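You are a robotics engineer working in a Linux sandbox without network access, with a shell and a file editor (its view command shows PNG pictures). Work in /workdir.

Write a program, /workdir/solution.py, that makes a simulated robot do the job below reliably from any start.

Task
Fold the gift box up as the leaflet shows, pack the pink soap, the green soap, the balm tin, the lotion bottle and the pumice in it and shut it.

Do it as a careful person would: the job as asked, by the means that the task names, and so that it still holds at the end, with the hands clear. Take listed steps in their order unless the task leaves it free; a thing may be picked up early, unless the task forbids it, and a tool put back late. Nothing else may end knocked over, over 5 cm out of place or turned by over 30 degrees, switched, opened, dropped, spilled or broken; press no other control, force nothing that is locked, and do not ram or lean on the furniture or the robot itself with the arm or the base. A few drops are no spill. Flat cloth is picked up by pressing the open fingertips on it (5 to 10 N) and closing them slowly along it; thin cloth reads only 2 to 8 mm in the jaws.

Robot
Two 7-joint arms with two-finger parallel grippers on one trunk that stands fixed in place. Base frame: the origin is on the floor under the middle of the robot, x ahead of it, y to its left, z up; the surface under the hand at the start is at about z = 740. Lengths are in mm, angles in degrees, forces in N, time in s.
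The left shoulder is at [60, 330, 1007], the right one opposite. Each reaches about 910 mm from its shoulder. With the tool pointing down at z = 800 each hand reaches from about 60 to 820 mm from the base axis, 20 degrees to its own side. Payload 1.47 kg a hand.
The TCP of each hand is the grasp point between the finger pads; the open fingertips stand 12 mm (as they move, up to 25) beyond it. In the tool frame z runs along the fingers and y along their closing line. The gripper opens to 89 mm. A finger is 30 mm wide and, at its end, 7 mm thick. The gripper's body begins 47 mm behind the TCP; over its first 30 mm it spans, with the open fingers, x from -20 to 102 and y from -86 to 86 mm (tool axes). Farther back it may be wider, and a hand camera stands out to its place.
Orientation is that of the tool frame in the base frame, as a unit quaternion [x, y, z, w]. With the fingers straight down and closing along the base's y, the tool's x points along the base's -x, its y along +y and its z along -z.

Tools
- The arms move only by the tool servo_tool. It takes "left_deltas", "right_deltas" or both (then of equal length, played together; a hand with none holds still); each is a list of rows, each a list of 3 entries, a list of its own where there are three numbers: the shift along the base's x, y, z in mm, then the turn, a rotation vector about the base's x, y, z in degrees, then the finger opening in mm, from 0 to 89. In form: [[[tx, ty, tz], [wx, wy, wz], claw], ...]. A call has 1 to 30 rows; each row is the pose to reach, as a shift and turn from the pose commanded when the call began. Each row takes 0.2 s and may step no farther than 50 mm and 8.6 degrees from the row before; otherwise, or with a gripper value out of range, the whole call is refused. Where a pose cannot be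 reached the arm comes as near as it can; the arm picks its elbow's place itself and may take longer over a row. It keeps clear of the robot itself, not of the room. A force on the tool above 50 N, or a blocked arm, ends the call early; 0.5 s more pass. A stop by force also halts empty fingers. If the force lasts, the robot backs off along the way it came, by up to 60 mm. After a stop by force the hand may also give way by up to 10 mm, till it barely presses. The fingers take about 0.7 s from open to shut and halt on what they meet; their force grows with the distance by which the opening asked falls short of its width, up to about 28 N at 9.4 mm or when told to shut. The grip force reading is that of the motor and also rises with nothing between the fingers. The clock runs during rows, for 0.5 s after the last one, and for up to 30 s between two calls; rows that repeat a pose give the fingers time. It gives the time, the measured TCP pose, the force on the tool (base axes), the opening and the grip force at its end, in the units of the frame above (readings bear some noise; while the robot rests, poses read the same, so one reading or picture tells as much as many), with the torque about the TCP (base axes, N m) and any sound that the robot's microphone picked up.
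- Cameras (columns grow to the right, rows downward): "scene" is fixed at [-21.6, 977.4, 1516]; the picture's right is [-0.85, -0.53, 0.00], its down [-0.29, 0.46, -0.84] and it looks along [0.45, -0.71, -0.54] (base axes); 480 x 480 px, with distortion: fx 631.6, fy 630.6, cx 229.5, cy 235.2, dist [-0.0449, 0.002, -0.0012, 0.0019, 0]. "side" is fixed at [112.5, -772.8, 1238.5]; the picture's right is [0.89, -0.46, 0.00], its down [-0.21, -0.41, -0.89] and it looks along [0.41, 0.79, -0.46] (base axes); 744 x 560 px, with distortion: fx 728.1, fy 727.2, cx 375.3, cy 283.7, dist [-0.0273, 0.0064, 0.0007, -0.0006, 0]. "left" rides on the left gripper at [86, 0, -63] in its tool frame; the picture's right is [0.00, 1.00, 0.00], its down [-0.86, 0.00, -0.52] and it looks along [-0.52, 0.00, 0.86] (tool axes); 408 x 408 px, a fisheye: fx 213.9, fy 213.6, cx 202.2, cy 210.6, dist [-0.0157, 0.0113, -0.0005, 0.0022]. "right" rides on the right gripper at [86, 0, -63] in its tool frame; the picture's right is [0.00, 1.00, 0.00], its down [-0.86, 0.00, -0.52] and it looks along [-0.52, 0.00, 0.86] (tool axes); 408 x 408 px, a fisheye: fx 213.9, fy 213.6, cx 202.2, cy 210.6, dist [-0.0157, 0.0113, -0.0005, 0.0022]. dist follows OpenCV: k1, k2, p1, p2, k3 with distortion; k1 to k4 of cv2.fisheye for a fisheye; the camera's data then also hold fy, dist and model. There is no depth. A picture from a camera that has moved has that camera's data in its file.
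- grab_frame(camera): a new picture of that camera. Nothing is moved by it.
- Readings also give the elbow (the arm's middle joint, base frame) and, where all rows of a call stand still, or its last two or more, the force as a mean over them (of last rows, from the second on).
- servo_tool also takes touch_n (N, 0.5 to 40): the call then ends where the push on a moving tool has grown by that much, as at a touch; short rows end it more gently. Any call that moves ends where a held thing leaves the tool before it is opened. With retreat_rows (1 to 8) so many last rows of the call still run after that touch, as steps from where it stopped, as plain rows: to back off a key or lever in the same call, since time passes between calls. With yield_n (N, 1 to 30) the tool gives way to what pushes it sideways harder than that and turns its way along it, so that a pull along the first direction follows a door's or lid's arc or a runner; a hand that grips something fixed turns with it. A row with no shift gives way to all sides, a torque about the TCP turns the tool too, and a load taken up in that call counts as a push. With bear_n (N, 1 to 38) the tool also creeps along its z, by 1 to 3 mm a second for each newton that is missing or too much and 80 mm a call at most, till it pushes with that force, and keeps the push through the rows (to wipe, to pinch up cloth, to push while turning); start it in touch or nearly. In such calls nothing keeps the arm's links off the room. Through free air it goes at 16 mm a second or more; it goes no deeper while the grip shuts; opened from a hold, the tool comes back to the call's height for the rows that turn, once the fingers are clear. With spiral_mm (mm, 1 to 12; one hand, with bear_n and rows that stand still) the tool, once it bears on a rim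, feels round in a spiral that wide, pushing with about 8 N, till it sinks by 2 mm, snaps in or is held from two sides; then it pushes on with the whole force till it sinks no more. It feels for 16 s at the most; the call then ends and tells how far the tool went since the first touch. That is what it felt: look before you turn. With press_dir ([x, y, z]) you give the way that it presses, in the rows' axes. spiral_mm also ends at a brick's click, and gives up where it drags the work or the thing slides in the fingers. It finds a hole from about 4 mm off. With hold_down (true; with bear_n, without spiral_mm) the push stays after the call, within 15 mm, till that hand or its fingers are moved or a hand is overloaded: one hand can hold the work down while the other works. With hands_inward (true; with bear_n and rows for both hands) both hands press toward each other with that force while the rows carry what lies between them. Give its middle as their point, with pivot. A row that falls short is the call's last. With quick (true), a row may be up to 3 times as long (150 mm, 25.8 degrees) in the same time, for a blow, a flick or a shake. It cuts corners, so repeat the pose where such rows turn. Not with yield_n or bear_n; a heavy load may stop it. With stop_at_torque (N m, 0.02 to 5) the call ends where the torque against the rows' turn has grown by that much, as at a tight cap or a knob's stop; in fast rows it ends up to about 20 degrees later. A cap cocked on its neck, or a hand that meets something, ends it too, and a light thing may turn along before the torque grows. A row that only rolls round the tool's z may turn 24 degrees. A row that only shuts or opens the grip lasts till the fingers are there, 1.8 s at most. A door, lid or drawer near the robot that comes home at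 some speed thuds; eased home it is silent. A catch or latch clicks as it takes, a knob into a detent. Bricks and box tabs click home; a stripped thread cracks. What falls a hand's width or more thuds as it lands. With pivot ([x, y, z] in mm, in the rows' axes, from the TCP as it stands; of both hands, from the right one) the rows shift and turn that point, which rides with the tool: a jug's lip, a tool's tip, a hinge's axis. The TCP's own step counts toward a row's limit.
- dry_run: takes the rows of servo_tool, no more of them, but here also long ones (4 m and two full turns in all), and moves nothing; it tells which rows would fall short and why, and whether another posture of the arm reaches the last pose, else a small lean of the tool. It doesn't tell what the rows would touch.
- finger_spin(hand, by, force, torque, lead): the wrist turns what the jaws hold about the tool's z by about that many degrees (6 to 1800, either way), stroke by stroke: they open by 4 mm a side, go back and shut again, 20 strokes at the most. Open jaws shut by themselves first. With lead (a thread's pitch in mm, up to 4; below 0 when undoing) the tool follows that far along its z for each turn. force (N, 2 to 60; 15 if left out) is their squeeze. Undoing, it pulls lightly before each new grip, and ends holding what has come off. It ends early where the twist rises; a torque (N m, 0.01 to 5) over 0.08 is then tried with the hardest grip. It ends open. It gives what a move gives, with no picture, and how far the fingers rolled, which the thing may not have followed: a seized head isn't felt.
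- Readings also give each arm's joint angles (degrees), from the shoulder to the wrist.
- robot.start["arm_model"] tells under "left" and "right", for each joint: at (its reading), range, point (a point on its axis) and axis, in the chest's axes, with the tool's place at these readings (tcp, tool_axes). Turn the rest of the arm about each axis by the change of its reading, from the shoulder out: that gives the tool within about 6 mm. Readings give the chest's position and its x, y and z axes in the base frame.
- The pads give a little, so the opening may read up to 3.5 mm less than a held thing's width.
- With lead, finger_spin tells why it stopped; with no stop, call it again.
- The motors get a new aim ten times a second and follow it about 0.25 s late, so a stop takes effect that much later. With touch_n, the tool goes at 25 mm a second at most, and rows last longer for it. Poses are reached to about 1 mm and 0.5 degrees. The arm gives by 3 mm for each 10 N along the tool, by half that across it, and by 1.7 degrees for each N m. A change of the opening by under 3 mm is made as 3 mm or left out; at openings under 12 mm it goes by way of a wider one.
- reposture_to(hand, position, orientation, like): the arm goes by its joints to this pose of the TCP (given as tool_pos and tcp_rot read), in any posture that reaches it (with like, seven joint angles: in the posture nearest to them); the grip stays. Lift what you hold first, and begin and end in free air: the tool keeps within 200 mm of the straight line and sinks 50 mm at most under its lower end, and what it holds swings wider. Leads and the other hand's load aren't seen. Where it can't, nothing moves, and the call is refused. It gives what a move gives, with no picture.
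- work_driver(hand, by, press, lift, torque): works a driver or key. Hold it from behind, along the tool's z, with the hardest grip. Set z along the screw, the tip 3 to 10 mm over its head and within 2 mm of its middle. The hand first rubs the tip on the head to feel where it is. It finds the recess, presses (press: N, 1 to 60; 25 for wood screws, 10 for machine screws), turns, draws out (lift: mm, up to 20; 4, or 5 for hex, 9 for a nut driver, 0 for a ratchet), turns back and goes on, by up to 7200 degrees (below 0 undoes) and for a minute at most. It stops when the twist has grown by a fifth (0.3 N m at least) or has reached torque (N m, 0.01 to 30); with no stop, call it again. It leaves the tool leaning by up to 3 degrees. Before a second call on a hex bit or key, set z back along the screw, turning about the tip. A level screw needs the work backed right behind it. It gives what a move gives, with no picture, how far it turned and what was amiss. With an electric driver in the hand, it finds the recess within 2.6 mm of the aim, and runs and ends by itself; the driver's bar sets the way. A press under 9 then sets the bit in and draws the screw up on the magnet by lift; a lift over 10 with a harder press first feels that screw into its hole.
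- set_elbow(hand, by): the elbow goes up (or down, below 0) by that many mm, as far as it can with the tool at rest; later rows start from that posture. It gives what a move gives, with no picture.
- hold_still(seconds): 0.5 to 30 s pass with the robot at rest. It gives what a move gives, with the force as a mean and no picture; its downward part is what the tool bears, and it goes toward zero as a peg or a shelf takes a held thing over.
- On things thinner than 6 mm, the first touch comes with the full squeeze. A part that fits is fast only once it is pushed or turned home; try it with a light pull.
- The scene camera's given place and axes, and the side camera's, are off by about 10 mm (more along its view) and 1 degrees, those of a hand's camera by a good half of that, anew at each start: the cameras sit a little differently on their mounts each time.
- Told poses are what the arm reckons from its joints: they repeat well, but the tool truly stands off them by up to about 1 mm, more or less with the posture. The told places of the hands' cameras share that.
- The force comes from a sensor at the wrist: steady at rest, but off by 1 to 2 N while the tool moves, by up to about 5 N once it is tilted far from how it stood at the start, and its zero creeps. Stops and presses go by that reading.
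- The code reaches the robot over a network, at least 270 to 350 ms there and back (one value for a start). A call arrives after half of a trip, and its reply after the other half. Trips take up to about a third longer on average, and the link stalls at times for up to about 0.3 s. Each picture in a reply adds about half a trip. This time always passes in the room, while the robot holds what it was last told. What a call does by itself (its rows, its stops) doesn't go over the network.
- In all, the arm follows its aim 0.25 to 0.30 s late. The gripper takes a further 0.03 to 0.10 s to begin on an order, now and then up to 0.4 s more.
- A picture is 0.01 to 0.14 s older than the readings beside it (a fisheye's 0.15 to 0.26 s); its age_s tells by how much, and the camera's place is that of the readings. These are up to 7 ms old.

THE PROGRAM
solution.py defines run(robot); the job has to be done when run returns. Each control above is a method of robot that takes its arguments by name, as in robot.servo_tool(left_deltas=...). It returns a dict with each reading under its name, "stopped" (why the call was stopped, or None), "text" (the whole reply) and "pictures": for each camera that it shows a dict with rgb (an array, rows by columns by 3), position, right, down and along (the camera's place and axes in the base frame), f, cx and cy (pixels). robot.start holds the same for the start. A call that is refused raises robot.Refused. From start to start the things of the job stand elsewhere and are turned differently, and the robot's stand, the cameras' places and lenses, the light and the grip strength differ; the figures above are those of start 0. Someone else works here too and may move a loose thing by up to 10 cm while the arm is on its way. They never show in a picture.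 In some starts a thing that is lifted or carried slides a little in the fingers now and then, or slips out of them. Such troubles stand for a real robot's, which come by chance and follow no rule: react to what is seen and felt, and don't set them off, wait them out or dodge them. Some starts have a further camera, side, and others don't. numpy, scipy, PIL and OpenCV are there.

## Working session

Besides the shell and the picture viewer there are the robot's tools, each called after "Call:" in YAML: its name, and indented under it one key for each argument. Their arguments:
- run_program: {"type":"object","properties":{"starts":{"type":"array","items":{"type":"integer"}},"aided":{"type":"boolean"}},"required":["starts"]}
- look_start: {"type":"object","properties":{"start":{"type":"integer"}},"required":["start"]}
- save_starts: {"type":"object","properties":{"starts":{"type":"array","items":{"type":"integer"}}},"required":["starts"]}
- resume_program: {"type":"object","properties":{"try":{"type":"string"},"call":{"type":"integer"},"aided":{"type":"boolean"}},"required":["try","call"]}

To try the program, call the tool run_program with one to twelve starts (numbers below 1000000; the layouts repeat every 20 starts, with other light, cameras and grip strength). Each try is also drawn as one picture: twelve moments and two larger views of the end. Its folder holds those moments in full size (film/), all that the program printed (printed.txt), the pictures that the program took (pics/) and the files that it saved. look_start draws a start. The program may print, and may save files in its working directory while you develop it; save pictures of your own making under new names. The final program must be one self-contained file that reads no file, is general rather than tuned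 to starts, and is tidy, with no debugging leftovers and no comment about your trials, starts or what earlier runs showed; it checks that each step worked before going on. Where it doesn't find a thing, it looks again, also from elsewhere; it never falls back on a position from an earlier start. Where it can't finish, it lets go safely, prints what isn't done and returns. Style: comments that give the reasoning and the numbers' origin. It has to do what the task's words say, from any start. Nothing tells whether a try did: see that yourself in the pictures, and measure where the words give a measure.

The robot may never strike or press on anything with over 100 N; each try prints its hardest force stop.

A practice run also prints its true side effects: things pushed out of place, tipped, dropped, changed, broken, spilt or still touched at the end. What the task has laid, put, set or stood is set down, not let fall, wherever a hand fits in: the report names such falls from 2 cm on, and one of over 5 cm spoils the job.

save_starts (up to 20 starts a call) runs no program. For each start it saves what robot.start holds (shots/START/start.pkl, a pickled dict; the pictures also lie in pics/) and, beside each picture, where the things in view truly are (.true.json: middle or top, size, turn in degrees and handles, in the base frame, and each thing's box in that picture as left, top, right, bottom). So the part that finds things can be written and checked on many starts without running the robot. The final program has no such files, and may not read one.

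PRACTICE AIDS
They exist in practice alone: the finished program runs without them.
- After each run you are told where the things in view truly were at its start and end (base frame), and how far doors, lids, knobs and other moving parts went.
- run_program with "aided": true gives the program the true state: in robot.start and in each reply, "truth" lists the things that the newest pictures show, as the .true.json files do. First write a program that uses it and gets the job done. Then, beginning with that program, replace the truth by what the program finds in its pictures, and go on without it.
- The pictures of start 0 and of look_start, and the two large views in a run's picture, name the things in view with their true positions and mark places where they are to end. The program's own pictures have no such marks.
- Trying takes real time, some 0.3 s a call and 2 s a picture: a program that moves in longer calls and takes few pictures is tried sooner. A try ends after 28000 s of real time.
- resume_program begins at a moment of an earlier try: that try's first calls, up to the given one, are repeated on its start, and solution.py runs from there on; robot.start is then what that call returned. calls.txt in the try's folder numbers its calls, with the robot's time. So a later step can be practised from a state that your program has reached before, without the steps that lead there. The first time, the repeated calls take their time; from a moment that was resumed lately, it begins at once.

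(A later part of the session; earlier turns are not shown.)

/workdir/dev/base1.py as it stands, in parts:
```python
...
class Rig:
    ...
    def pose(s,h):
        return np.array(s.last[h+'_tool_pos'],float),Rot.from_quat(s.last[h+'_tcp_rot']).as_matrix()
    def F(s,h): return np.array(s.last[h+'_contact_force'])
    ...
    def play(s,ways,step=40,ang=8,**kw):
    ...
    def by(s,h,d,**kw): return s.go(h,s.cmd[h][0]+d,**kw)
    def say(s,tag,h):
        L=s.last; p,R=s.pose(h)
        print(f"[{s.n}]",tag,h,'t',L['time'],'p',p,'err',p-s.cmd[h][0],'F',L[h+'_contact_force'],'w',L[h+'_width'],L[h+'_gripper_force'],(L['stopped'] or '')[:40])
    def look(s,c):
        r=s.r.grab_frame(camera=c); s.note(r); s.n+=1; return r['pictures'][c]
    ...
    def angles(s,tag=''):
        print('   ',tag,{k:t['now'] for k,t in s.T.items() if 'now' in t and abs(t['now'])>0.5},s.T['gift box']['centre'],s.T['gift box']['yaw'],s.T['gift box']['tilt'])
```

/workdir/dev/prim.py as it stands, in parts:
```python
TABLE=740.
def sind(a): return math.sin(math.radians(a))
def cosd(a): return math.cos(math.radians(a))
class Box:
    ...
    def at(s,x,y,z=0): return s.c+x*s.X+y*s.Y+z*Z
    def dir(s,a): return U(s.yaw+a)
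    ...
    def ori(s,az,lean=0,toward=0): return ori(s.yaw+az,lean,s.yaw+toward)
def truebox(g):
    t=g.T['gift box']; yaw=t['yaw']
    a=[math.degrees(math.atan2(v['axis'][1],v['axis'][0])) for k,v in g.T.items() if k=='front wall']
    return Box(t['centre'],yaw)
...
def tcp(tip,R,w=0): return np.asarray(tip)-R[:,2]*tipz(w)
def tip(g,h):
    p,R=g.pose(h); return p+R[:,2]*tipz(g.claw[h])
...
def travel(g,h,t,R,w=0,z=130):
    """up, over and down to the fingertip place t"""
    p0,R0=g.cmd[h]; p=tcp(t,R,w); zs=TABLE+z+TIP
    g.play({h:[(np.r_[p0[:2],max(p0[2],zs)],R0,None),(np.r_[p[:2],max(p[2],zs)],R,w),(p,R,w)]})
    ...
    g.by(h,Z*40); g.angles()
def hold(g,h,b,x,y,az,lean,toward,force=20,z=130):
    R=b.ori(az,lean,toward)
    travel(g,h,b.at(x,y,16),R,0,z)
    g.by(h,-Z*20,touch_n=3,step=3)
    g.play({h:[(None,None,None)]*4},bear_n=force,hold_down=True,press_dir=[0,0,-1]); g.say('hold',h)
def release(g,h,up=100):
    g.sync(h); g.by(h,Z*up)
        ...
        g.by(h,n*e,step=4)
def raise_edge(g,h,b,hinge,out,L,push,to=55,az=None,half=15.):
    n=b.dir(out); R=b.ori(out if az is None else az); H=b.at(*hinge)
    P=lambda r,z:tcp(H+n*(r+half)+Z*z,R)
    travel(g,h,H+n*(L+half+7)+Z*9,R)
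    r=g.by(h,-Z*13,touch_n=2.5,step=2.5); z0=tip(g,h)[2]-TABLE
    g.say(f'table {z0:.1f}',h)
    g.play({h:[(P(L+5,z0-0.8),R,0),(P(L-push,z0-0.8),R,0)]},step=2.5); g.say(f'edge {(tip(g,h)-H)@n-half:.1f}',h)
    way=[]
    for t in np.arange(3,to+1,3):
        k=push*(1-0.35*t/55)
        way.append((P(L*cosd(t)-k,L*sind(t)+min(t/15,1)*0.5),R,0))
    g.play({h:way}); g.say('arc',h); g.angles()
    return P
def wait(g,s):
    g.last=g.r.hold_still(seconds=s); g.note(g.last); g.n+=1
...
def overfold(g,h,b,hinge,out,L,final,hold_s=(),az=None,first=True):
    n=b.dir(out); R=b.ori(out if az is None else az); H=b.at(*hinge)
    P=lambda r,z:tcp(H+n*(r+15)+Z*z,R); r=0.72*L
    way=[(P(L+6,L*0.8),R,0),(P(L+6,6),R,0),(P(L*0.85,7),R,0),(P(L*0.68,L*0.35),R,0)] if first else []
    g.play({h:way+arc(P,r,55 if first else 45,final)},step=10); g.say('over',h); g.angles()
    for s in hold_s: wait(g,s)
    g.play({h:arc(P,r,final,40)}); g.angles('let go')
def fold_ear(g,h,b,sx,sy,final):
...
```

Call:
resume_program:
  try: "008_start0"
  call: 15
  aided: true

```text
start 0: the program ran to its end; ended at 179 s after 37 calls; force stops 0; side effects: gift box is still touched; picture: runs/011_start0/film.png
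truly, at the start (base frame, mm): gift box middle [453.0, 130.0, 741.0], turned -54.0 degrees; pink soap middle [478.0, -309.0, 759.0], turned -30.0 degrees; gift box inside top [454.0, 131.0, 743.0], turned -54.0 degrees; green soap middle [622.0, -300.0, 759.0], turned -30.0 degrees; balm tin middle [579.0, -373.0, 758.0], turned -30.0 degrees; lotion bottle middle [522.0, -242.0, 759.0], turned -30.0 degrees; pumice middle [566.0, -176.0, 759.0], turned -30.0 degrees; gift box right side middle [525.0, 33.0, 741.0], turned to 0.0 degrees (shut 90.0, open 0.0); gift box front wall middle [374.0, 72.0, 741.0], turned to -0.0 degrees (shut 90.0, open 0.0); gift box right front ear middle [444.0, -26.0, 741.0], turned to -0.0 degrees (shut 90.0, open 0.0); gift box wall top middle [352.0, 55.0, 741.0], turned to -0.0 degrees (shut 90.0, open 0.0); gift box inner wall middle [330.0, 39.0, 741.0], turned to -0.0 degrees (shut 90.0, open 0.0); gift box back wall middle [532.0, 188.0, 741.0], turned to -0.0 degrees (shut 90.0, open 0.0); gift box right back ear middle [603.0, 91.0, 741.0], turned to 0.0 degrees (shut 90.0, open 0.0); gift box left side middle [381.0, 227.0, 741.0], turned to 0.0 degrees (shut 90.0, open 0.0); gift box left front ear middle [301.0, 168.0, 741.0], turned to -0.0 degrees (shut 90.0, open 0.0)
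truly, at the end (base frame, mm): gift box middle [441.0, 158.0, 741.0], turned -57.0 degrees; pink soap middle [478.0, -309.0, 759.0], turned -30.0 degrees; gift box inside top [442.0, 159.0, 743.0], turned -57.0 degrees; green soap middle [622.0, -300.0, 759.0], turned -30.0 degrees; balm tin middle [579.0, -373.0, 758.0], turned -30.0 degrees; lotion bottle middle [522.0, -242.0, 759.0], turned -30.0 degrees; pumice middle [566.0, -176.0, 759.0], turned -30.0 degrees; gift box right side middle [496.0, 73.0, 765.0], turned to 77.8 degrees (shut 90.0, open 0.0); gift box back wall middle [523.0, 212.0, 741.0], turned to 0.1 degrees (shut 90.0, open 0.0); gift box front wall middle [359.0, 104.0, 742.0], turned to 0.0 degrees (shut 90.0, open 0.0); gift box right front ear middle [414.0, 52.0, 771.0], turned to 70.6 degrees (shut 90.0, open 0.0); gift box right back ear middle [549.0, 138.0, 770.0], turned to 70.7 degrees (shut 90.0, open 0.0); gift box wall top middle [336.0, 89.0, 742.0], turned to -0.0 degrees (shut 90.0, open 0.0); gift box left side middle [374.0, 259.0, 742.0], turned to 0.1 degrees (shut 90.0, open 0.0); gift box inner wall middle [313.0, 74.0, 742.0], turned to -0.0 degrees (shut 90.0, open 0.0); gift box left back ear middle [456.0, 312.0, 742.0], turned to 0.2 degrees (shut 90.0, open 0.0)
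truly, parts that move: gift box right side turns from 90 (shut) to 0 (open) degrees: 0 at the start, 0 to 135.1 on the way, 77.8 at the end; gift box front wall turns from 90 (shut) to 0 (open) degrees: -0 at the start, -0 to -0 on the way, 0 at the end; gift box right front ear turns from 90 (shut) to 0 (open) degrees: -0 at the start, -1.6 to 137.9 on the way, 70.6 at the end; gift box wall top turns from 90 (shut) to 0 (open) degrees: -0 at the start, -0 to -0 on the way, -0 at the end; gift box inner wall turns from 90 (shut) to 0 (open) degrees: -0 at the start, -0 to -0 on the way, -0 at the end; gift box back wall turns from 90 (shut) to 0 (open) degrees: -0 at the start, -0 to 0.1 on the way, 0.1 at the end; gift box right back ear turns from 90 (shut) to 0 (open) degrees: 0 at the start, -1.5 to 137.9 on the way, 70.7 at the end; gift box left side turns from 90 (shut) to 0 (open) degrees: 0 at the start, 0 to 0.1 on the way, 0.1 at the end
back ear': -1.5, 'right front ear': -1.5} [435.0, 159.0, 741.0] -58.0 0
    let go {'right side': 80.3, 'right back ear': -1.4, 'right front ear': -1.4} [435.0, 159.0, 741.0] -58.0 0
    later {'right side': 80.3, 'right back ear': -1.4, 'right front ear': -1.3} [435.0, 159.0, 741.0] -58.0 0
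[11] ear right t 107.4 p [422.2  81.9 776.9] err [-3.4  5.5 -0.7] F [-0.1, -0.5, 0.4] w 0.0 23.1 
     {'right side': 81.6, 'right back ear': -1.4, 'right front ear': 137.9} [435.0, 159.0, 741.0] -58.0 0
    let go {'right side': 78.3, 'right back ear': -1.4, 'right front ear': 70.8} [435.0, 159.0, 741.0] -58.0 0
[14] ear right t 116.9 p [509.2 136.6 776.9] err [-3.8  5.5 -0.7] F [0.8, -0.2, -0.2] w 0.0 23.1 
     {'right side': 81.4, 'right back ear': 137.9, 'right front ear': 70.8} [435.0, 159.0, 741.0] -58.0 0
    let go {'right side': 77.8, 'right back ear': 70.8, 'right front ear': 70.8} [436.0, 159.0, 741.0] -58.0 0
[21] hold right t 131.6 p [440.6 151.6 769. ] err [0. 0. 0.] F [-5.0, -6.2, 20.0] w 0.0 21.8 
[24] table 0.8 left t 135.5 p [345.3 300.5 764.4] err [0. 0. 0.] F [-0.3, -0.2, -0.1] w 0.0 23.0 stopped in row 3 (left hand): the force 
[25] edge 44.1 left t 138.0 p [354.3 292.2 764.5] err [-2.6  5.6  0.9] F [-7.6, 13.6, 7.5] w 0.0 21.8 
[26] arc left t 142.4 p [366.2 273.6 803.1] err [0.7 0.8 0.3] F [-0.1, -0.3, -0.1] w 0.0 22.7 
     {'right side': 77.8, 'right back ear': 70.7, 'right front ear': 70.6} [441.0, 157.0, 741.0] -57.0 0
[27] over left t 147.8 p [389.8 236.1 791.6] err [1.2 0.3 0.3] F [-0.1, -0.2, -0.1] w 0.0 22.3 
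     {'right side': 77.8, 'right back ear': 70.7, 'right front ear': 70.6} [441.0, 157.0, 741.0] -57.0 0
    let go {'right side': 77.8, 'right back ear': 70.7, 'right front ear': 70.6} [441.0, 158.0, 741.0] -57.0 0
[31] ear left t 164.1 p [363.2 195.3 777.7] err [1.8 1.1 0.1] F [-0.3, -0.5, -0.1] w 0.0 22.9 
     {'right side': 77.8, 'right back ear': 70.7, 'right front ear': 70.6} [441.0, 158.0, 741.0] -57.0 0
    let go {'right side': 77.8, 'right back ear': 70.7, 'right front ear': 70.6} [441.0, 158.0, 741.0] -57.0 0
[34] ear left t 173.5 p [441.6 244.2 777.4] err [ 1.6  0.9 -0.2] F [-0.2, -0.4, -0.1] w 0.0 21.9 
     {'right side': 77.8, 'right back ear': 70.7, 'right front ear': 70.6} [441.0, 158.0, 741.0] -57.0 0
    let go {'right side': 77.8, 'right back ear': 70.7, 'right front ear': 70.6} [441.0, 158.0, 741.0] -57.0 0
     {'right side': 77.8, 'right back ear': 70.7, 'right front ear': 70.6} [441.0, 158.0, 741.0] -57.0 0
```

```bash
cd /workdir/runs; cat $(ls -d */ | tail -1)printed.txt | head -20
```

```text
[2] over right t 43.8 p [480.7  83.9 791.2] err [-1.2  2.5 -0.9] F [2.4, -4.4, 1.0] w 0.0 22.0 
     {'right side': 134.1} [434.0, 159.0, 741.0] -58.0 0
    let go {'right side': 69.0} [434.0, 159.0, 741.0] -58.0 0
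[4] over right t 50.1 p [479.6  85.7 792.6] err [-2.3  4.3  0.5] F [1.3, -4.7, 2.3] w 0.0 22.5 
     {'right side': 134.7, 'right back ear': -0.6, 'right front ear': -0.6} [435.0, 159.0, 741.0] -58.0 0
    let go {'right side': 73.1, 'right back ear': -1.3, 'right front ear': -1.3} [435.0, 159.0, 741.0] -58.0 0
[6] over right t 56.3 p [479.3  85.5 792.3] err [-2.6  4.1  0.2] F [1.5, -4.5, 1.5] w 0.0 21.8 
     {'right side': 135.1, 'right back ear': -1.5, 'right front ear': -1.5} [435.0, 159.0, 741.0] -58.0 0
    let go {'right side': 80.3, 'right back ear': -1.4, 'right front ear': -1.4} [435.0, 159.0, 741.0] -58.0 0
    later {'right side': 80.3, 'right back ear': -1.4, 'right front ear': -1.3} [435.0, 159.0, 741.0] -58.0 0
[11] ear right t 107.4 p [422.2  81.9 776.9] err [-3.4  5.5 -0.7] F [-0.1, -0.5, 0.4] w 0.0 23.1 
     {'right side': 81.6, 'right back ear': -1.4, 'right front ear': 137.9} [435.0, 159.0, 741.0] -58.0 0
    let go {'right side': 78.3, 'right back ear': -1.4, 'right front ear': 70.8} [435.0, 159.0, 741.0] -58.0 0
[14] ear right t 116.9 p [509.2 136.6 776.9] err [-3.8  5.5 -0.7] F [0.8, -0.2, -0.2] w 0.0 23.1 
     {'right side': 81.4, 'right back ear': 137.9, 'right front ear': 70.8} [435.0, 159.0, 741.0] -58.0 0
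    let go {'right side': 77.8, 'right back ear': 70.8, 'right front ear': 70.8} [436.0, 159.0, 741.0] -58.0 0
[21] hold right t 131.6 p [440.6 151.6 769. ] err [0. 0. 0.] F [-5.0, -6.2, 20.0] w 0.0 21.8 
[24] table 0.8 left t 135.5 p [345.3 300.5 764.4] err [0. 0. 0.] F [-0.3, -0.2, -0.1] w 0.0 23.0 stopped in row 3 (left hand): the force 
[25] edge 44.1 left t 138.0 p [354.3 292.2 764.5] err [-2.6  5.6  0.9] F [-7.6, 13.6, 7.5] w 0.0 21.8 
[26] arc left t 142.4 p [366.2 273.6 803.1] err [0.7 0.8 0.3] F [-0.1, -0.3, -0.1] w 0.0 22.7 
```

```bash
cd /workdir/dev; sed -n '14,18p;30,38p' ../runs/011_start0/calls.txt; python3 - <<'E'
t=open('prim.py').read()
a=t.index("def hold("); b=t.index("def release")
t=t[:a]+'''def hold(g,h,b,x,y,az,lean,toward,force=28,z=130):
    R=b.ori(az,lean,toward)
    travel(g,h,b.at(x,y,16),R,0,z)
    g.by(h,-Z*20,touch_n=3,step=3); p0=g.pose(h)[0]; g.angles('touched')
    g.play({h:[(None,None,None)]*8},bear_n=force,hold_down=True,press_dir=[0,0,-1],yield_n=1); g.say(f'hold {g.pose(h)[0]-p0}',h); g.angles()
'''+t[b:]
a=t.index("def raise_edge("); b=t.index("def wait")
t=t[:a]+'''def raise_edge(g,h,b,hinge,out,L,push,to=42,az=None,half=15.):
    n=b.dir(out); R=b.ori(out if az is None else az); H=b.at(*hinge)
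    P=lambda r,z:tcp(H+n*(r+half)+Z*z,R)
    def log(tag): g.say(f'{tag} r {(tip(g,h)-H)@n-half:.1f} z {tip(g,h)[2]-TABLE:.1f} Fn {(g.F(h)-F0)@n:.1f}',h)
    travel(g,h,H+n*(L+half+7)+Z*9,R); F0=g.F(h)
    r=g.by(h,-Z*13,touch_n=2.5,step=2.5); z0=tip(g,h)[2]-TABLE
    log('table')
    g.play({h:[(P(L+6,z0-0.6),R,0),(P(L-6,z0-0.6),R,0)]},step=2.5); log('edge')
    p=g.cmd[h][0]
    way=[(p,R,0)]*3+[(p+n*L*(cosd(t)-1)+Z*L*sind(t),R,0) for t in np.arange(2,to+1,2)]
    g.play({h:way},bear_n=push,press_dir=(-n).tolist()); log('arc'); g.angles()
    return P
'''+t[b:]
open('prim.py','w').write(t)
E
cat > e3.py <<'E'
def run(robot):
    g=Rig(robot); g.look('side'); b=truebox(g)
    hold(g,'right',b,10,0,0,15,0)
    b=truebox(g); h='left'
    raise_edge(g,h,b,(-96.5,0),180,47.8,11)
    overfold(g,h,b,(-96.5,0),180,47.8,132,(10,))
    fold_ear(g,'left',b,-1,-1,155)
    fold_ear(g,'left',b,-1,1,155)
    travel(g,'left',b.at(-170,0,130),b.ori(180))
    g.look('side');g.angles()
E
cat base1.py arm.py prim.py e3.py > ../solution.py
```

```text
14 33.6 s servo_tool
15 38.1 s servo_tool
16 38.4 s grab_frame
17 43.8 s servo_tool
18 47.0 s servo_tool
30 119.4 s servo_tool
31 121.8 s servo_tool
32 123.4 s servo_tool
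33 125.4 s servo_tool
34 128.1 s servo_tool
35 129.9 s servo_tool
36 131.6 s servo_tool
37 131.9 s grab_frame
38 134.1 s servo_tool
```

Call:
resume_program:
  try: "011_start0"
  call: 33
  aided: true

```text
start 0: the program ran to its end; ended at 187 s after 19 calls; force stops 0; side effects: gift box is still touched; picture: runs/012_start0/film.png
truly, at the start (base frame, mm): gift box middle [453.0, 130.0, 741.0], turned -54.0 degrees; pink soap middle [478.0, -309.0, 759.0], turned -30.0 degrees; gift box inside top [454.0, 131.0, 743.0], turned -54.0 degrees; green soap middle [622.0, -300.0, 759.0], turned -30.0 degrees; balm tin middle [579.0, -373.0, 758.0], turned -30.0 degrees; lotion bottle middle [522.0, -242.0, 759.0], turned -30.0 degrees; pumice middle [566.0, -176.0, 759.0], turned -30.0 degrees; gift box right side middle [525.0, 33.0, 741.0], turned to 0.0 degrees (shut 90.0, open 0.0); gift box front wall middle [374.0, 72.0, 741.0], turned to -0.0 degrees (shut 90.0, open 0.0); gift box right front ear middle [444.0, -26.0, 741.0], turned to -0.0 degrees (shut 90.0, open 0.0); gift box wall top middle [352.0, 55.0, 741.0], turned to -0.0 degrees (shut 90.0, open 0.0); gift box inner wall middle [330.0, 39.0, 741.0], turned to -0.0 degrees (shut 90.0, open 0.0); gift box back wall middle [532.0, 188.0, 741.0], turned to -0.0 degrees (shut 90.0, open 0.0); gift box right back ear middle [603.0, 91.0, 741.0], turned to 0.0 degrees (shut 90.0, open 0.0); gift box left side middle [381.0, 227.0, 741.0], turned to 0.0 degrees (shut 90.0, open 0.0); gift box left front ear middle [301.0, 168.0, 741.0], turned to -0.0 degrees (shut 90.0, open 0.0)
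truly, at the end (base frame, mm): gift box middle [437.0, 159.0, 741.0], turned -58.0 degrees; pink soap middle [478.0, -309.0, 759.0], turned -30.0 degrees; gift box inside top [439.0, 160.0, 743.0], turned -58.0 degrees; green soap middle [622.0, -300.0, 759.0], turned -30.0 degrees; balm tin middle [579.0, -373.0, 758.0], turned -30.0 degrees; lotion bottle middle [522.0, -242.0, 759.0], turned -30.0 degrees; pumice middle [566.0, -176.0, 759.0], turned -30.0 degrees; gift box right side middle [492.0, 74.0, 765.0], turned to 77.8 degrees (shut 90.0, open 0.0); gift box right back ear middle [546.0, 137.0, 770.0], turned to 70.7 degrees (shut 90.0, open 0.0); gift box right front ear middle [410.0, 53.0, 771.0], turned to 70.7 degrees (shut 90.0, open 0.0); gift box back wall middle [520.0, 212.0, 741.0], turned to 0.1 degrees (shut 90.0, open 0.0); gift box front wall middle [354.0, 107.0, 742.0], turned to 0.0 degrees (shut 90.0, open 0.0); gift box wall top middle [331.0, 92.0, 742.0], turned to -0.0 degrees (shut 90.0, open 0.0); gift box left side middle [373.0, 261.0, 742.0], turned to 0.1 degrees (shut 90.0, open 0.0); gift box inner wall middle [309.0, 78.0, 742.0], turned to -0.0 degrees (shut 90.0, open 0.0); gift box left back ear middle [455.0, 314.0, 742.0], turned to 0.1 degrees (shut 90.0, open 0.0)
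truly, parts that move: gift box right side turns from 90 (shut) to 0 (open) degrees: 0 at the start, 0 to 135.1 on the way, 77.8 at the end; gift box front wall turns from 90 (shut) to 0 (open) degrees: -0 at the start, -0 to -0 on the way, 0 at the end; gift box right front ear turns from 90 (shut) to 0 (open) degrees: -0 at the start, -1.6 to 137.9 on the way, 70.7 at the end; gift box wall top turns from 90 (shut) to 0 (open) degrees: -0 at the start, -0 to -0 on the way, -0 at the end; gift box inner wall turns from 90 (shut) to 0 (open) degrees: -0 at the start, -0 to -0 on the way, -0 at the end; gift box back wall turns from 90 (shut) to 0 (open) degrees: -0 at the start, -0 to 0.1 on the way, 0.1 at the end; gift box right back ear turns from 90 (shut) to 0 (open) degrees: 0 at the start, -1.5 to 137.9 on the way, 70.7 at the end; gift box left side turns from 90 (shut) to 0 (open) degrees: 0 at the start, 0 to 0.2 on the way, 0.1 at the end
    touched {'right side': 77.8, 'right front ear': 70.7, 'right back ear': 70.8} [435.0, 159.0, 741.0] -58.0 0
[4] hold [ 0.8  1.8 -0.8] right t 133.0 p [444.9 147.3 769. ] err [0. 0. 0.] F [-2.0, -2.6, 27.5] w 0.0 22.2 
     {'right side': 77.8, 'right front ear': 70.7, 'right back ear': 70.8} [436.0, 160.0, 741.0] -58.0 0
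[6] table r 55.1 z 0.7 Fn 0.2 left t 136.9 p [347.1 300.8 764.3] err [0. 0. 0.] F [-0.2, -0.2, -0.1] w 0.0 22.5 stopped in row 6 (left hand): the force 
[7] edge r 47.4 z 0.8 Fn 16.5 left t 139.0 p [351.7 294.5 764.4] err [-3.1  4.5  0.7] F [-6.9, 14.8, 6.4] w 0.0 21.8 
[8] arc r -2.6 z 31.7 Fn 0.3 left t 144.6 p [379.  252.8 795.3] err [0. 0. 0.] F [-0.4, -0.3, 0.0] w 0.0 22.6 
     {'right side': 77.8, 'right front ear': 70.7, 'right back ear': 70.7} [437.0, 159.0, 741.0] -58.0 0
[9] over left t 150.5 p [387.9 235.7 792. ] err [-0.7 -0.1  0.7] F [-0.1, -0.1, -0.2] w 0.0 22.9 
     {'right side': 77.8, 'right front ear': 70.7, 'right back ear': 70.7} [437.0, 159.0, 741.0] -58.0 0
    let go {'right side': 77.8, 'right front ear': 70.7, 'right back ear': 70.7} [437.0, 159.0, 741.0] -58.0 0
[13] ear left t 171.8 p [361.6 194.6 777.8] err [0.2 0.4 0.2] F [-0.3, -0.4, -0.1] w 0.0 22.3 
     {'right side': 77.8, 'right front ear': 70.7, 'right back ear': 70.7} [437.0, 159.0, 741.0] -58.0 0
    let go {'right side': 77.8, 'right front ear': 70.7, 'right back ear': 70.7} [437.0, 159.0, 741.0] -58.0 0
[16] ear left t 181.2 p [439.8 243.8 777.9] err [-0.2  0.5  0.3] F [-0.2, -0.3, -0.2] w 0.0 23.2 
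     {'right side': 77.8, 'right front ear': 70.7, 'right back ear': 70.7} [437.0, 159.0, 741.0] -58.0 0
    let go {'right side': 77.8, 'right front ear': 70.7, 'right back ear': 70.7} [437.0, 159.0, 741.0] -58.0 0
     {'right side': 77.8, 'right front ear': 70.7, 'right back ear': 70.7} [437.0, 159.0, 741.0] -58.0 0
```

```bash
cd /workdir/runs; cat $(ls -d */ | tail -1)printed.txt | head -12
```

```text
    touched {'right side': 77.8, 'right front ear': 70.7, 'right back ear': 70.8} [435.0, 159.0, 741.0] -58.0 0
[4] hold [ 0.8  1.8 -0.8] right t 133.0 p [444.9 147.3 769. ] err [0. 0. 0.] F [-2.0, -2.6, 27.5] w 0.0 22.2 
     {'right side': 77.8, 'right front ear': 70.7, 'right back ear': 70.8} [436.0, 160.0, 741.0] -58.0 0
[6] table r 55.1 z 0.7 Fn 0.2 left t 136.9 p [347.1 300.8 764.3] err [0. 0. 0.] F [-0.2, -0.2, -0.1] w 0.0 22.5 stopped in row 6 (left hand): the force 
[7] edge r 47.4 z 0.8 Fn 16.5 left t 139.0 p [351.7 294.5 764.4] err [-3.1  4.5  0.7] F [-6.9, 14.8, 6.4] w 0.0 21.8 
[8] arc r -2.6 z 31.7 Fn 0.3 left t 144.6 p [379.  252.8 795.3] err [0. 0. 0.] F [-0.4, -0.3, 0.0] w 0.0 22.6 
     {'right side': 77.8, 'right front ear': 70.7, 'right back ear': 70.7} [437.0, 159.0, 741.0] -58.0 0
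[9] over left t 150.5 p [387.9 235.7 792. ] err [-0.7 -0.1  0.7] F [-0.1, -0.1, -0.2] w 0.0 22.9 
     {'right side': 77.8, 'right front ear': 70.7, 'right back ear': 70.7} [437.0, 159.0, 741.0] -58.0 0
    let go {'right side': 77.8, 'right front ear': 70.7, 'right back ear': 70.7} [437.0, 159.0, 741.0] -58.0 0
[13] ear left t 171.8 p [361.6 194.6 777.8] err [0.2 0.4 0.2] F [-0.3, -0.4, -0.1] w 0.0 22.3 
     {'right side': 77.8, 'right front ear': 70.7, 'right back ear': 70.7} [437.0, 159.0, 741.0] -58.0 0
```

```bash
cd /workdir; ls; ls dev runs; cat dev/base1.py | cut -c1-220; cat dev/arm.py; cat dev/prim.py; cat dev/e3.py
```

```text
dev
m.png
m2.png
m_left.png
m_scene.png
m_side.png
pics
runs
shots
solution.py
start0
t_sum.py
dev:
arm.py
base0.py
base1.py
cam.py
e1.py
e2.py
e3.py
prim.py
t.py

runs:
002_start0
003_start0
004_start0
005_start0
006_start0
007_start0
008_start0
009_start0
010_start0
011_start0
012_start0
import numpy as np, math, json
from scipy.spatial.transform import Rotation as Rot
np.set_printoptions(precision=1,suppress=True,linewidth=200)
def rot(v): return Rot.from_rotvec(np.asarray(v,float),degrees=True).as_matrix()
def rvec(R): return Rot.from_matrix(R).as_rotvec(degrees=True)
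def U(a): return np.array([math.cos(math.radians(a)),math.sin(math.radians(a)),0.])
Z=np.array([0,0,1.])
FLIP=np.diag([1.,-1.,-1.])
def ori(az,lean=0,toward=0):
    """camera side at azimuth az; the body leans by lean toward azimuth toward"""
    return rot(np.cross(Z,U(toward))*lean)@rot(Z*az)@FLIP
def split(R):
    b=-R[:,2]; ax=np.cross(Z,b); n=np.linalg.norm(ax)
    w=ax/n*math.degrees(math.atan2(n,b[2])) if n>1e-9 else np.zeros(3)
    x=(rot(-w)@R)[:,0]
    return math.degrees(math.atan2(x[1],x[0])),w
def wrap(a): return (a+180)%360-180
SH={'left':np.array([60,330.]),'right':np.array([60,-330.])}
def tipz(w): return float(np.interp(w,[0,30,45,60,75,89],[23.6,24.3,23.8,22.4,19.3,14.4]))
MODEL0={'arm_model': {'left': {'at': [28.51, -0.99, 3.94, 112.65, 0.12, 68.37, -147.53], 'range': [[-175.0, 175.0], [-116.0, 118.0], [-175.0, 175.0], [-3.0, 181.0], [-175.0, 175.0], [-95.0, 178.0], [-175.0, 175.0]], 'poi
class Rig:
    def __init__(s,robot):
        s.r=robot; s.last=robot.start; s.cmd={}; s.claw={}; s.T={}; s.n=0
        for h in('left','right'):
            s.sync(h); s.claw[h]=min(89,max(0,robot.start[h+'_width']))
            if s.claw[h]<2: s.claw[h]=0
        s.note(robot.start); s.arm={h:Arm(robot.start if 'arm_model' in robot.start else MODEL0,h) for h in SH}; pass
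    def note(s,r):
        for t in r.get('truth') or []: s.T[t['name'].replace('gift box ','')]=t
    def sync(s,h): s.cmd[h]=s.pose(h)
    def pose(s,h):
        return np.array(s.last[h+'_tool_pos'],float),Rot.from_quat(s.last[h+'_tcp_rot']).as_matrix()
    def F(s,h): return np.array(s.last[h+'_contact_force'])
    def dense(s,h,way,step,ang):
        out=[]; p0,R0=s.cmd[h]; c0=s.claw[h]
        for p,R,c in way:
            p=p0 if p is None else np.asarray(p,float); R=R0 if R is None else R; c=c0 if c is None else c
            a0,w0=split(R0); a1,w1=split(R); da=wrap(a1-a0)
            if abs(da)>40:
                arm=lambda q: math.degrees(math.atan2(q[1]-SH[h][1],q[0]-SH[h][0]))
                j=s.last[h+'_joint angles'][6]*(1 if h=='left' else -1) if not out else wrap(a0-arm(p0))
                j1=j+da-(arm(p)-arm(p0))
                if abs(j1)>180: da-=360*np.sign(j1)
            n=max(1,math.ceil(np.linalg.norm(p-p0)/step),math.ceil((math.hypot(da,np.linalg.norm(w1-w0)*1.1))/ang))
            for i in range(1,n+1):
                f=i/n; out.append((p0+(p-p0)*f,rot(w0+(w1-w0)*f)@ori(a0+da*f),c))
            p0,R0,c0=p,R,c
        return out
    def play(s,ways,step=40,ang=8,**kw):
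        D={h:s.dense(h,w,step,ang) for h,w in ways.items()}
        n=max(len(d) for d in D.values())
        for d in D.values(): d+= [d[-1]]*(n-len(d))
        i=0
        while i<n:
            m=min(30,n-i)
            for h,d in D.items():
                for k in range(m):
                    if np.linalg.norm(rvec(d[i+k][1]@s.cmd[h][1].T))>160: m=k; break
            a={h+'_deltas':[[(p-s.cmd[h][0]).tolist(),rvec(R@s.cmd[h][1].T).tolist(),float(c)] for p,R,c in d[i:i+m]] for h,d in D.items()}
            s.last=s.r.servo_tool(**a,**kw); s.note(s.last); i+=m; s.n+=1
            if s.extra(): print('   ~',s.n,s.extra())
            bad=bool(s.last['stopped']) or 'out of reach' in s.last['text']
            for h,d in D.items():
                s.cmd[h]=d[i-1][:2]; s.claw[h]=d[i-1][2]
                if bad or 'bear_n' in kw: s.sync(h)
            if bad:
                if 'touch_n' not in kw or not s.last['stopped']: print('!!',s.last['stopped'],s.extra())
                break
        return s.last
    def posture(s,h,p,R):
        sg=1 if h=='left' else -1; w=p-R[:,2]*240
        a=math.degrees(math.atan2(w[1]-SH[h][1],w[0]-SH[h][0]))
        return s.arm[h].ik(p,R,[-sg*a,20,0,90,0,70,sg*wrap(split(R)[0]-a)])
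    def fly(s,h,p,R):
        p=np.asarray(p,float); q,e=s.posture(h,p,R)
        if e>1: print('!! ik',h,p,q,e)
        s.last=s.r.reposture_to(hand=h,position=p.tolist(),orientation=Rot.from_matrix(R).as_quat().tolist(),like=q.tolist()); s.n+=1
        s.sync(h); s.note(s.last)
    def extra(s):
        return [l for l in s.last['text'].split('\n') if not l.startswith(('left_','right_','chest','time','stopped')) and 'joints allow' not in l]
    def go(s,h,p=None,R=None,claw=None,**kw): return s.play({h:[(p,R,claw)]},**kw)
    def by(s,h,d,**kw): return s.go(h,s.cmd[h][0]+d,**kw)
    def say(s,tag,h):
        L=s.last; p,R=s.pose(h)
        print(f"[{s.n}]",tag,h,'t',L['time'],'p',p,'err',p-s.cmd[h][0],'F',L[h+'_contact_force'],'w',L[h+'_width'],L[h+'_gripper_force'],(L['stopped'] or '')[:40])
    def look(s,c):
        r=s.r.grab_frame(camera=c); s.note(r); s.n+=1; return r['pictures'][c]
    def box(s):
        t=s.T['gift box']; return np.array([t['centre'][0],t['centre'][1],740.]),t['yaw']
    def angles(s,tag=''):
        print('   ',tag,{k:t['now'] for k,t in s.T.items() if 'now' in t and abs(t['now'])>0.5},s.T['gift box']['centre'],s.T['gift box']['yaw'],s.T['gift box']['tilt'])
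class Arm:
    def __init__(s,start,h):
        m=start['arm_model'][h]; s.h=h
        c=np.array(start['chest position'],float); A=np.array(start['chest axes'],float)
        s.at=np.array(m['at']); s.lim=np.array(m['range'])
        s.pt=c+np.array(m['point'])@A; s.ax=np.array(m['axis'])@A; s.ax/=np.linalg.norm(s.ax,axis=1)[:,None]
        s.tcp=c+np.array(m['tcp'])@A; s.R=Rot.from_matrix((np.array(m['tool_axes'])@A).T).as_matrix()
    def fk(s,q):
        Rs=Rot.from_rotvec(s.ax*(np.asarray(q)-s.at)[:,None],degrees=True).as_matrix()
        R=np.eye(3); t=np.zeros(3); P=np.zeros((7,3)); A=np.zeros((7,3))
        for i in range(7):
            P[i]=R@s.pt[i]+t; A[i]=R@s.ax[i]
            R=R@Rs[i]; t=P[i]-R@s.pt[i]
        return R@s.tcp+t,R@s.R,P,A
    def ik(s,p,R,q0,n=80):
        q=np.array(q0,float)
        for i in range(n):
            p1,R1,P,A=s.fk(q)
            e=np.r_[p-p1,np.radians(rvec(R@R1.T))*200]
            if np.linalg.norm(e)<0.3: break
            J=np.r_[np.cross(A,p1-P).T,A.T*200]
            dq=np.degrees(J.T@np.linalg.solve(J@J.T+100*np.eye(6),e))
            q=np.clip(q+dq*min(1,15/np.abs(dq).max()),s.lim[:,0]+3,s.lim[:,1]-3)
        return q,np.linalg.norm(e)
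TABLE=740.
def sind(a): return math.sin(math.radians(a))
def cosd(a): return math.cos(math.radians(a))
class Box:
    def __init__(s,c,yaw): s.c=np.array([c[0],c[1],TABLE]); s.yaw=yaw; s.X=U(yaw); s.Y=U(yaw+90)
    def at(s,x,y,z=0): return s.c+x*s.X+y*s.Y+z*Z
    def dir(s,a): return U(s.yaw+a)
    def local(s,p): d=np.asarray(p)-s.c; return np.array([d@s.X,d@s.Y,d[2]])
    def ori(s,az,lean=0,toward=0): return ori(s.yaw+az,lean,s.yaw+toward)
def truebox(g):
    t=g.T['gift box']; yaw=t['yaw']
    a=[math.degrees(math.atan2(v['axis'][1],v['axis'][0])) for k,v in g.T.items() if k=='front wall']
    return Box(t['centre'],yaw)
TIP=23.6
def tcp(tip,R,w=0): return np.asarray(tip)-R[:,2]*tipz(w)
def tip(g,h):
    p,R=g.pose(h); return p+R[:,2]*tipz(g.claw[h])
SIDE={'left':-1,'right':1}
def travel(g,h,t,R,w=0,z=130):
    """up, over and down to the fingertip place t"""
    p0,R0=g.cmd[h]; p=tcp(t,R,w); zs=TABLE+z+TIP
    g.play({h:[(np.r_[p0[:2],max(p0[2],zs)],R0,None),(np.r_[p[:2],max(p[2],zs)],R,w),(p,R,w)]})
def slide(g,b,goal,h='left',at=(0,50)):
    d=wrap(goal.yaw-b.yaw); az=-d/2
    R=ori(az)
    travel(g,h,b.at(*at,12),R,80)
    g.by(h,-Z*16,touch_n=3,step=3); g.say('touch',h)
    g.by(h,-Z*3); g.say('press',h)
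    p=g.cmd[h][0]; q=goal.at(*at); q[2]=p[2]
    g.go(h,q,ori(az+d),step=15,ang=4); g.say('slid',h)
    g.by(h,Z*40); g.angles()
def hold(g,h,b,x,y,az,lean,toward,force=28,z=130):
    R=b.ori(az,lean,toward)
    travel(g,h,b.at(x,y,16),R,0,z)
    g.by(h,-Z*20,touch_n=3,step=3); p0=g.pose(h)[0]; g.angles('touched')
    g.play({h:[(None,None,None)]*8},bear_n=force,hold_down=True,press_dir=[0,0,-1],yield_n=1); g.say(f'hold {g.pose(h)[0]-p0}',h); g.angles()
def release(g,h,up=100):
    g.sync(h); g.by(h,Z*up)
def press_to(g,h,target,n,tries=2,tol=0.7):
    """go on along n until the measured fingertip is at target"""
    for i in range(tries):
        e=(target-tip(g,h))@n
        if abs(e)<tol: break
        g.by(h,n*e,step=4)
def raise_edge(g,h,b,hinge,out,L,push,to=42,az=None,half=15.):
    n=b.dir(out); R=b.ori(out if az is None else az); H=b.at(*hinge)
    P=lambda r,z:tcp(H+n*(r+half)+Z*z,R)
    def log(tag): g.say(f'{tag} r {(tip(g,h)-H)@n-half:.1f} z {tip(g,h)[2]-TABLE:.1f} Fn {(g.F(h)-F0)@n:.1f}',h)
    travel(g,h,H+n*(L+half+7)+Z*9,R); F0=g.F(h)
    r=g.by(h,-Z*13,touch_n=2.5,step=2.5); z0=tip(g,h)[2]-TABLE
    log('table')
    g.play({h:[(P(L+6,z0-0.6),R,0),(P(L-6,z0-0.6),R,0)]},step=2.5); log('edge')
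    p=g.cmd[h][0]
    way=[(p,R,0)]*3+[(p+n*L*(cosd(t)-1)+Z*L*sind(t),R,0) for t in np.arange(2,to+1,2)]
    g.play({h:way},bear_n=push,press_dir=(-n).tolist()); log('arc'); g.angles()
    return P
def wait(g,s):
    g.last=g.r.hold_still(seconds=s); g.note(g.last); g.n+=1
def arc(P,r,a,b,w=0):
    return [(P(r*cosd(t)+1.3*sind(t),1.3+r*sind(t)-1.3*cosd(t)),None,w) for t in np.linspace(a,b,int(abs(b-a)/9)+2)]
def overfold(g,h,b,hinge,out,L,final,hold_s=(),az=None,first=True):
    n=b.dir(out); R=b.ori(out if az is None else az); H=b.at(*hinge)
    P=lambda r,z:tcp(H+n*(r+15)+Z*z,R); r=0.72*L
    way=[(P(L+6,L*0.8),R,0),(P(L+6,6),R,0),(P(L*0.85,7),R,0),(P(L*0.68,L*0.35),R,0)] if first else []
    g.play({h:way+arc(P,r,55 if first else 45,final)},step=10); g.say('over',h); g.angles()
    for s in hold_s: wait(g,s)
    g.play({h:arc(P,r,final,40)}); g.angles('let go')
def fold_ear(g,h,b,sx,sy,final):
    H=b.at(sx*96.5,-69.6 if sy<0 else 72,14); R=b.ori(0 if sx>0 else 180)
    def P(a,gap=0):
        d=-sx*sind(a)*b.X+sy*cosd(a)*b.Y; n=sx*cosd(a)*b.X+sy*sind(a)*b.Y
        return H+d*34+n*(15+gap)
    travel(g,h,P(0,30),R,z=75)
    g.play({h:[(tcp(P(a),R),R,0) for a in np.linspace(0,final,14)]},step=10); g.say('ear',h); g.angles()
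    g.play({h:[(tcp(P(a),R),R,0) for a in np.linspace(final,50,8)]}); g.angles('let go')
def run(robot):
    g=Rig(robot); g.look('side'); b=truebox(g)
    hold(g,'right',b,10,0,0,15,0)
    b=truebox(g); h='left'
    raise_edge(g,h,b,(-96.5,0),180,47.8,11)
    overfold(g,h,b,(-96.5,0),180,47.8,132,(10,))
    fold_ear(g,'left',b,-1,-1,155)
    fold_ear(g,'left',b,-1,1,155)
    travel(g,'left',b.at(-170,0,130),b.ori(180))
    g.look('side');g.angles()
```

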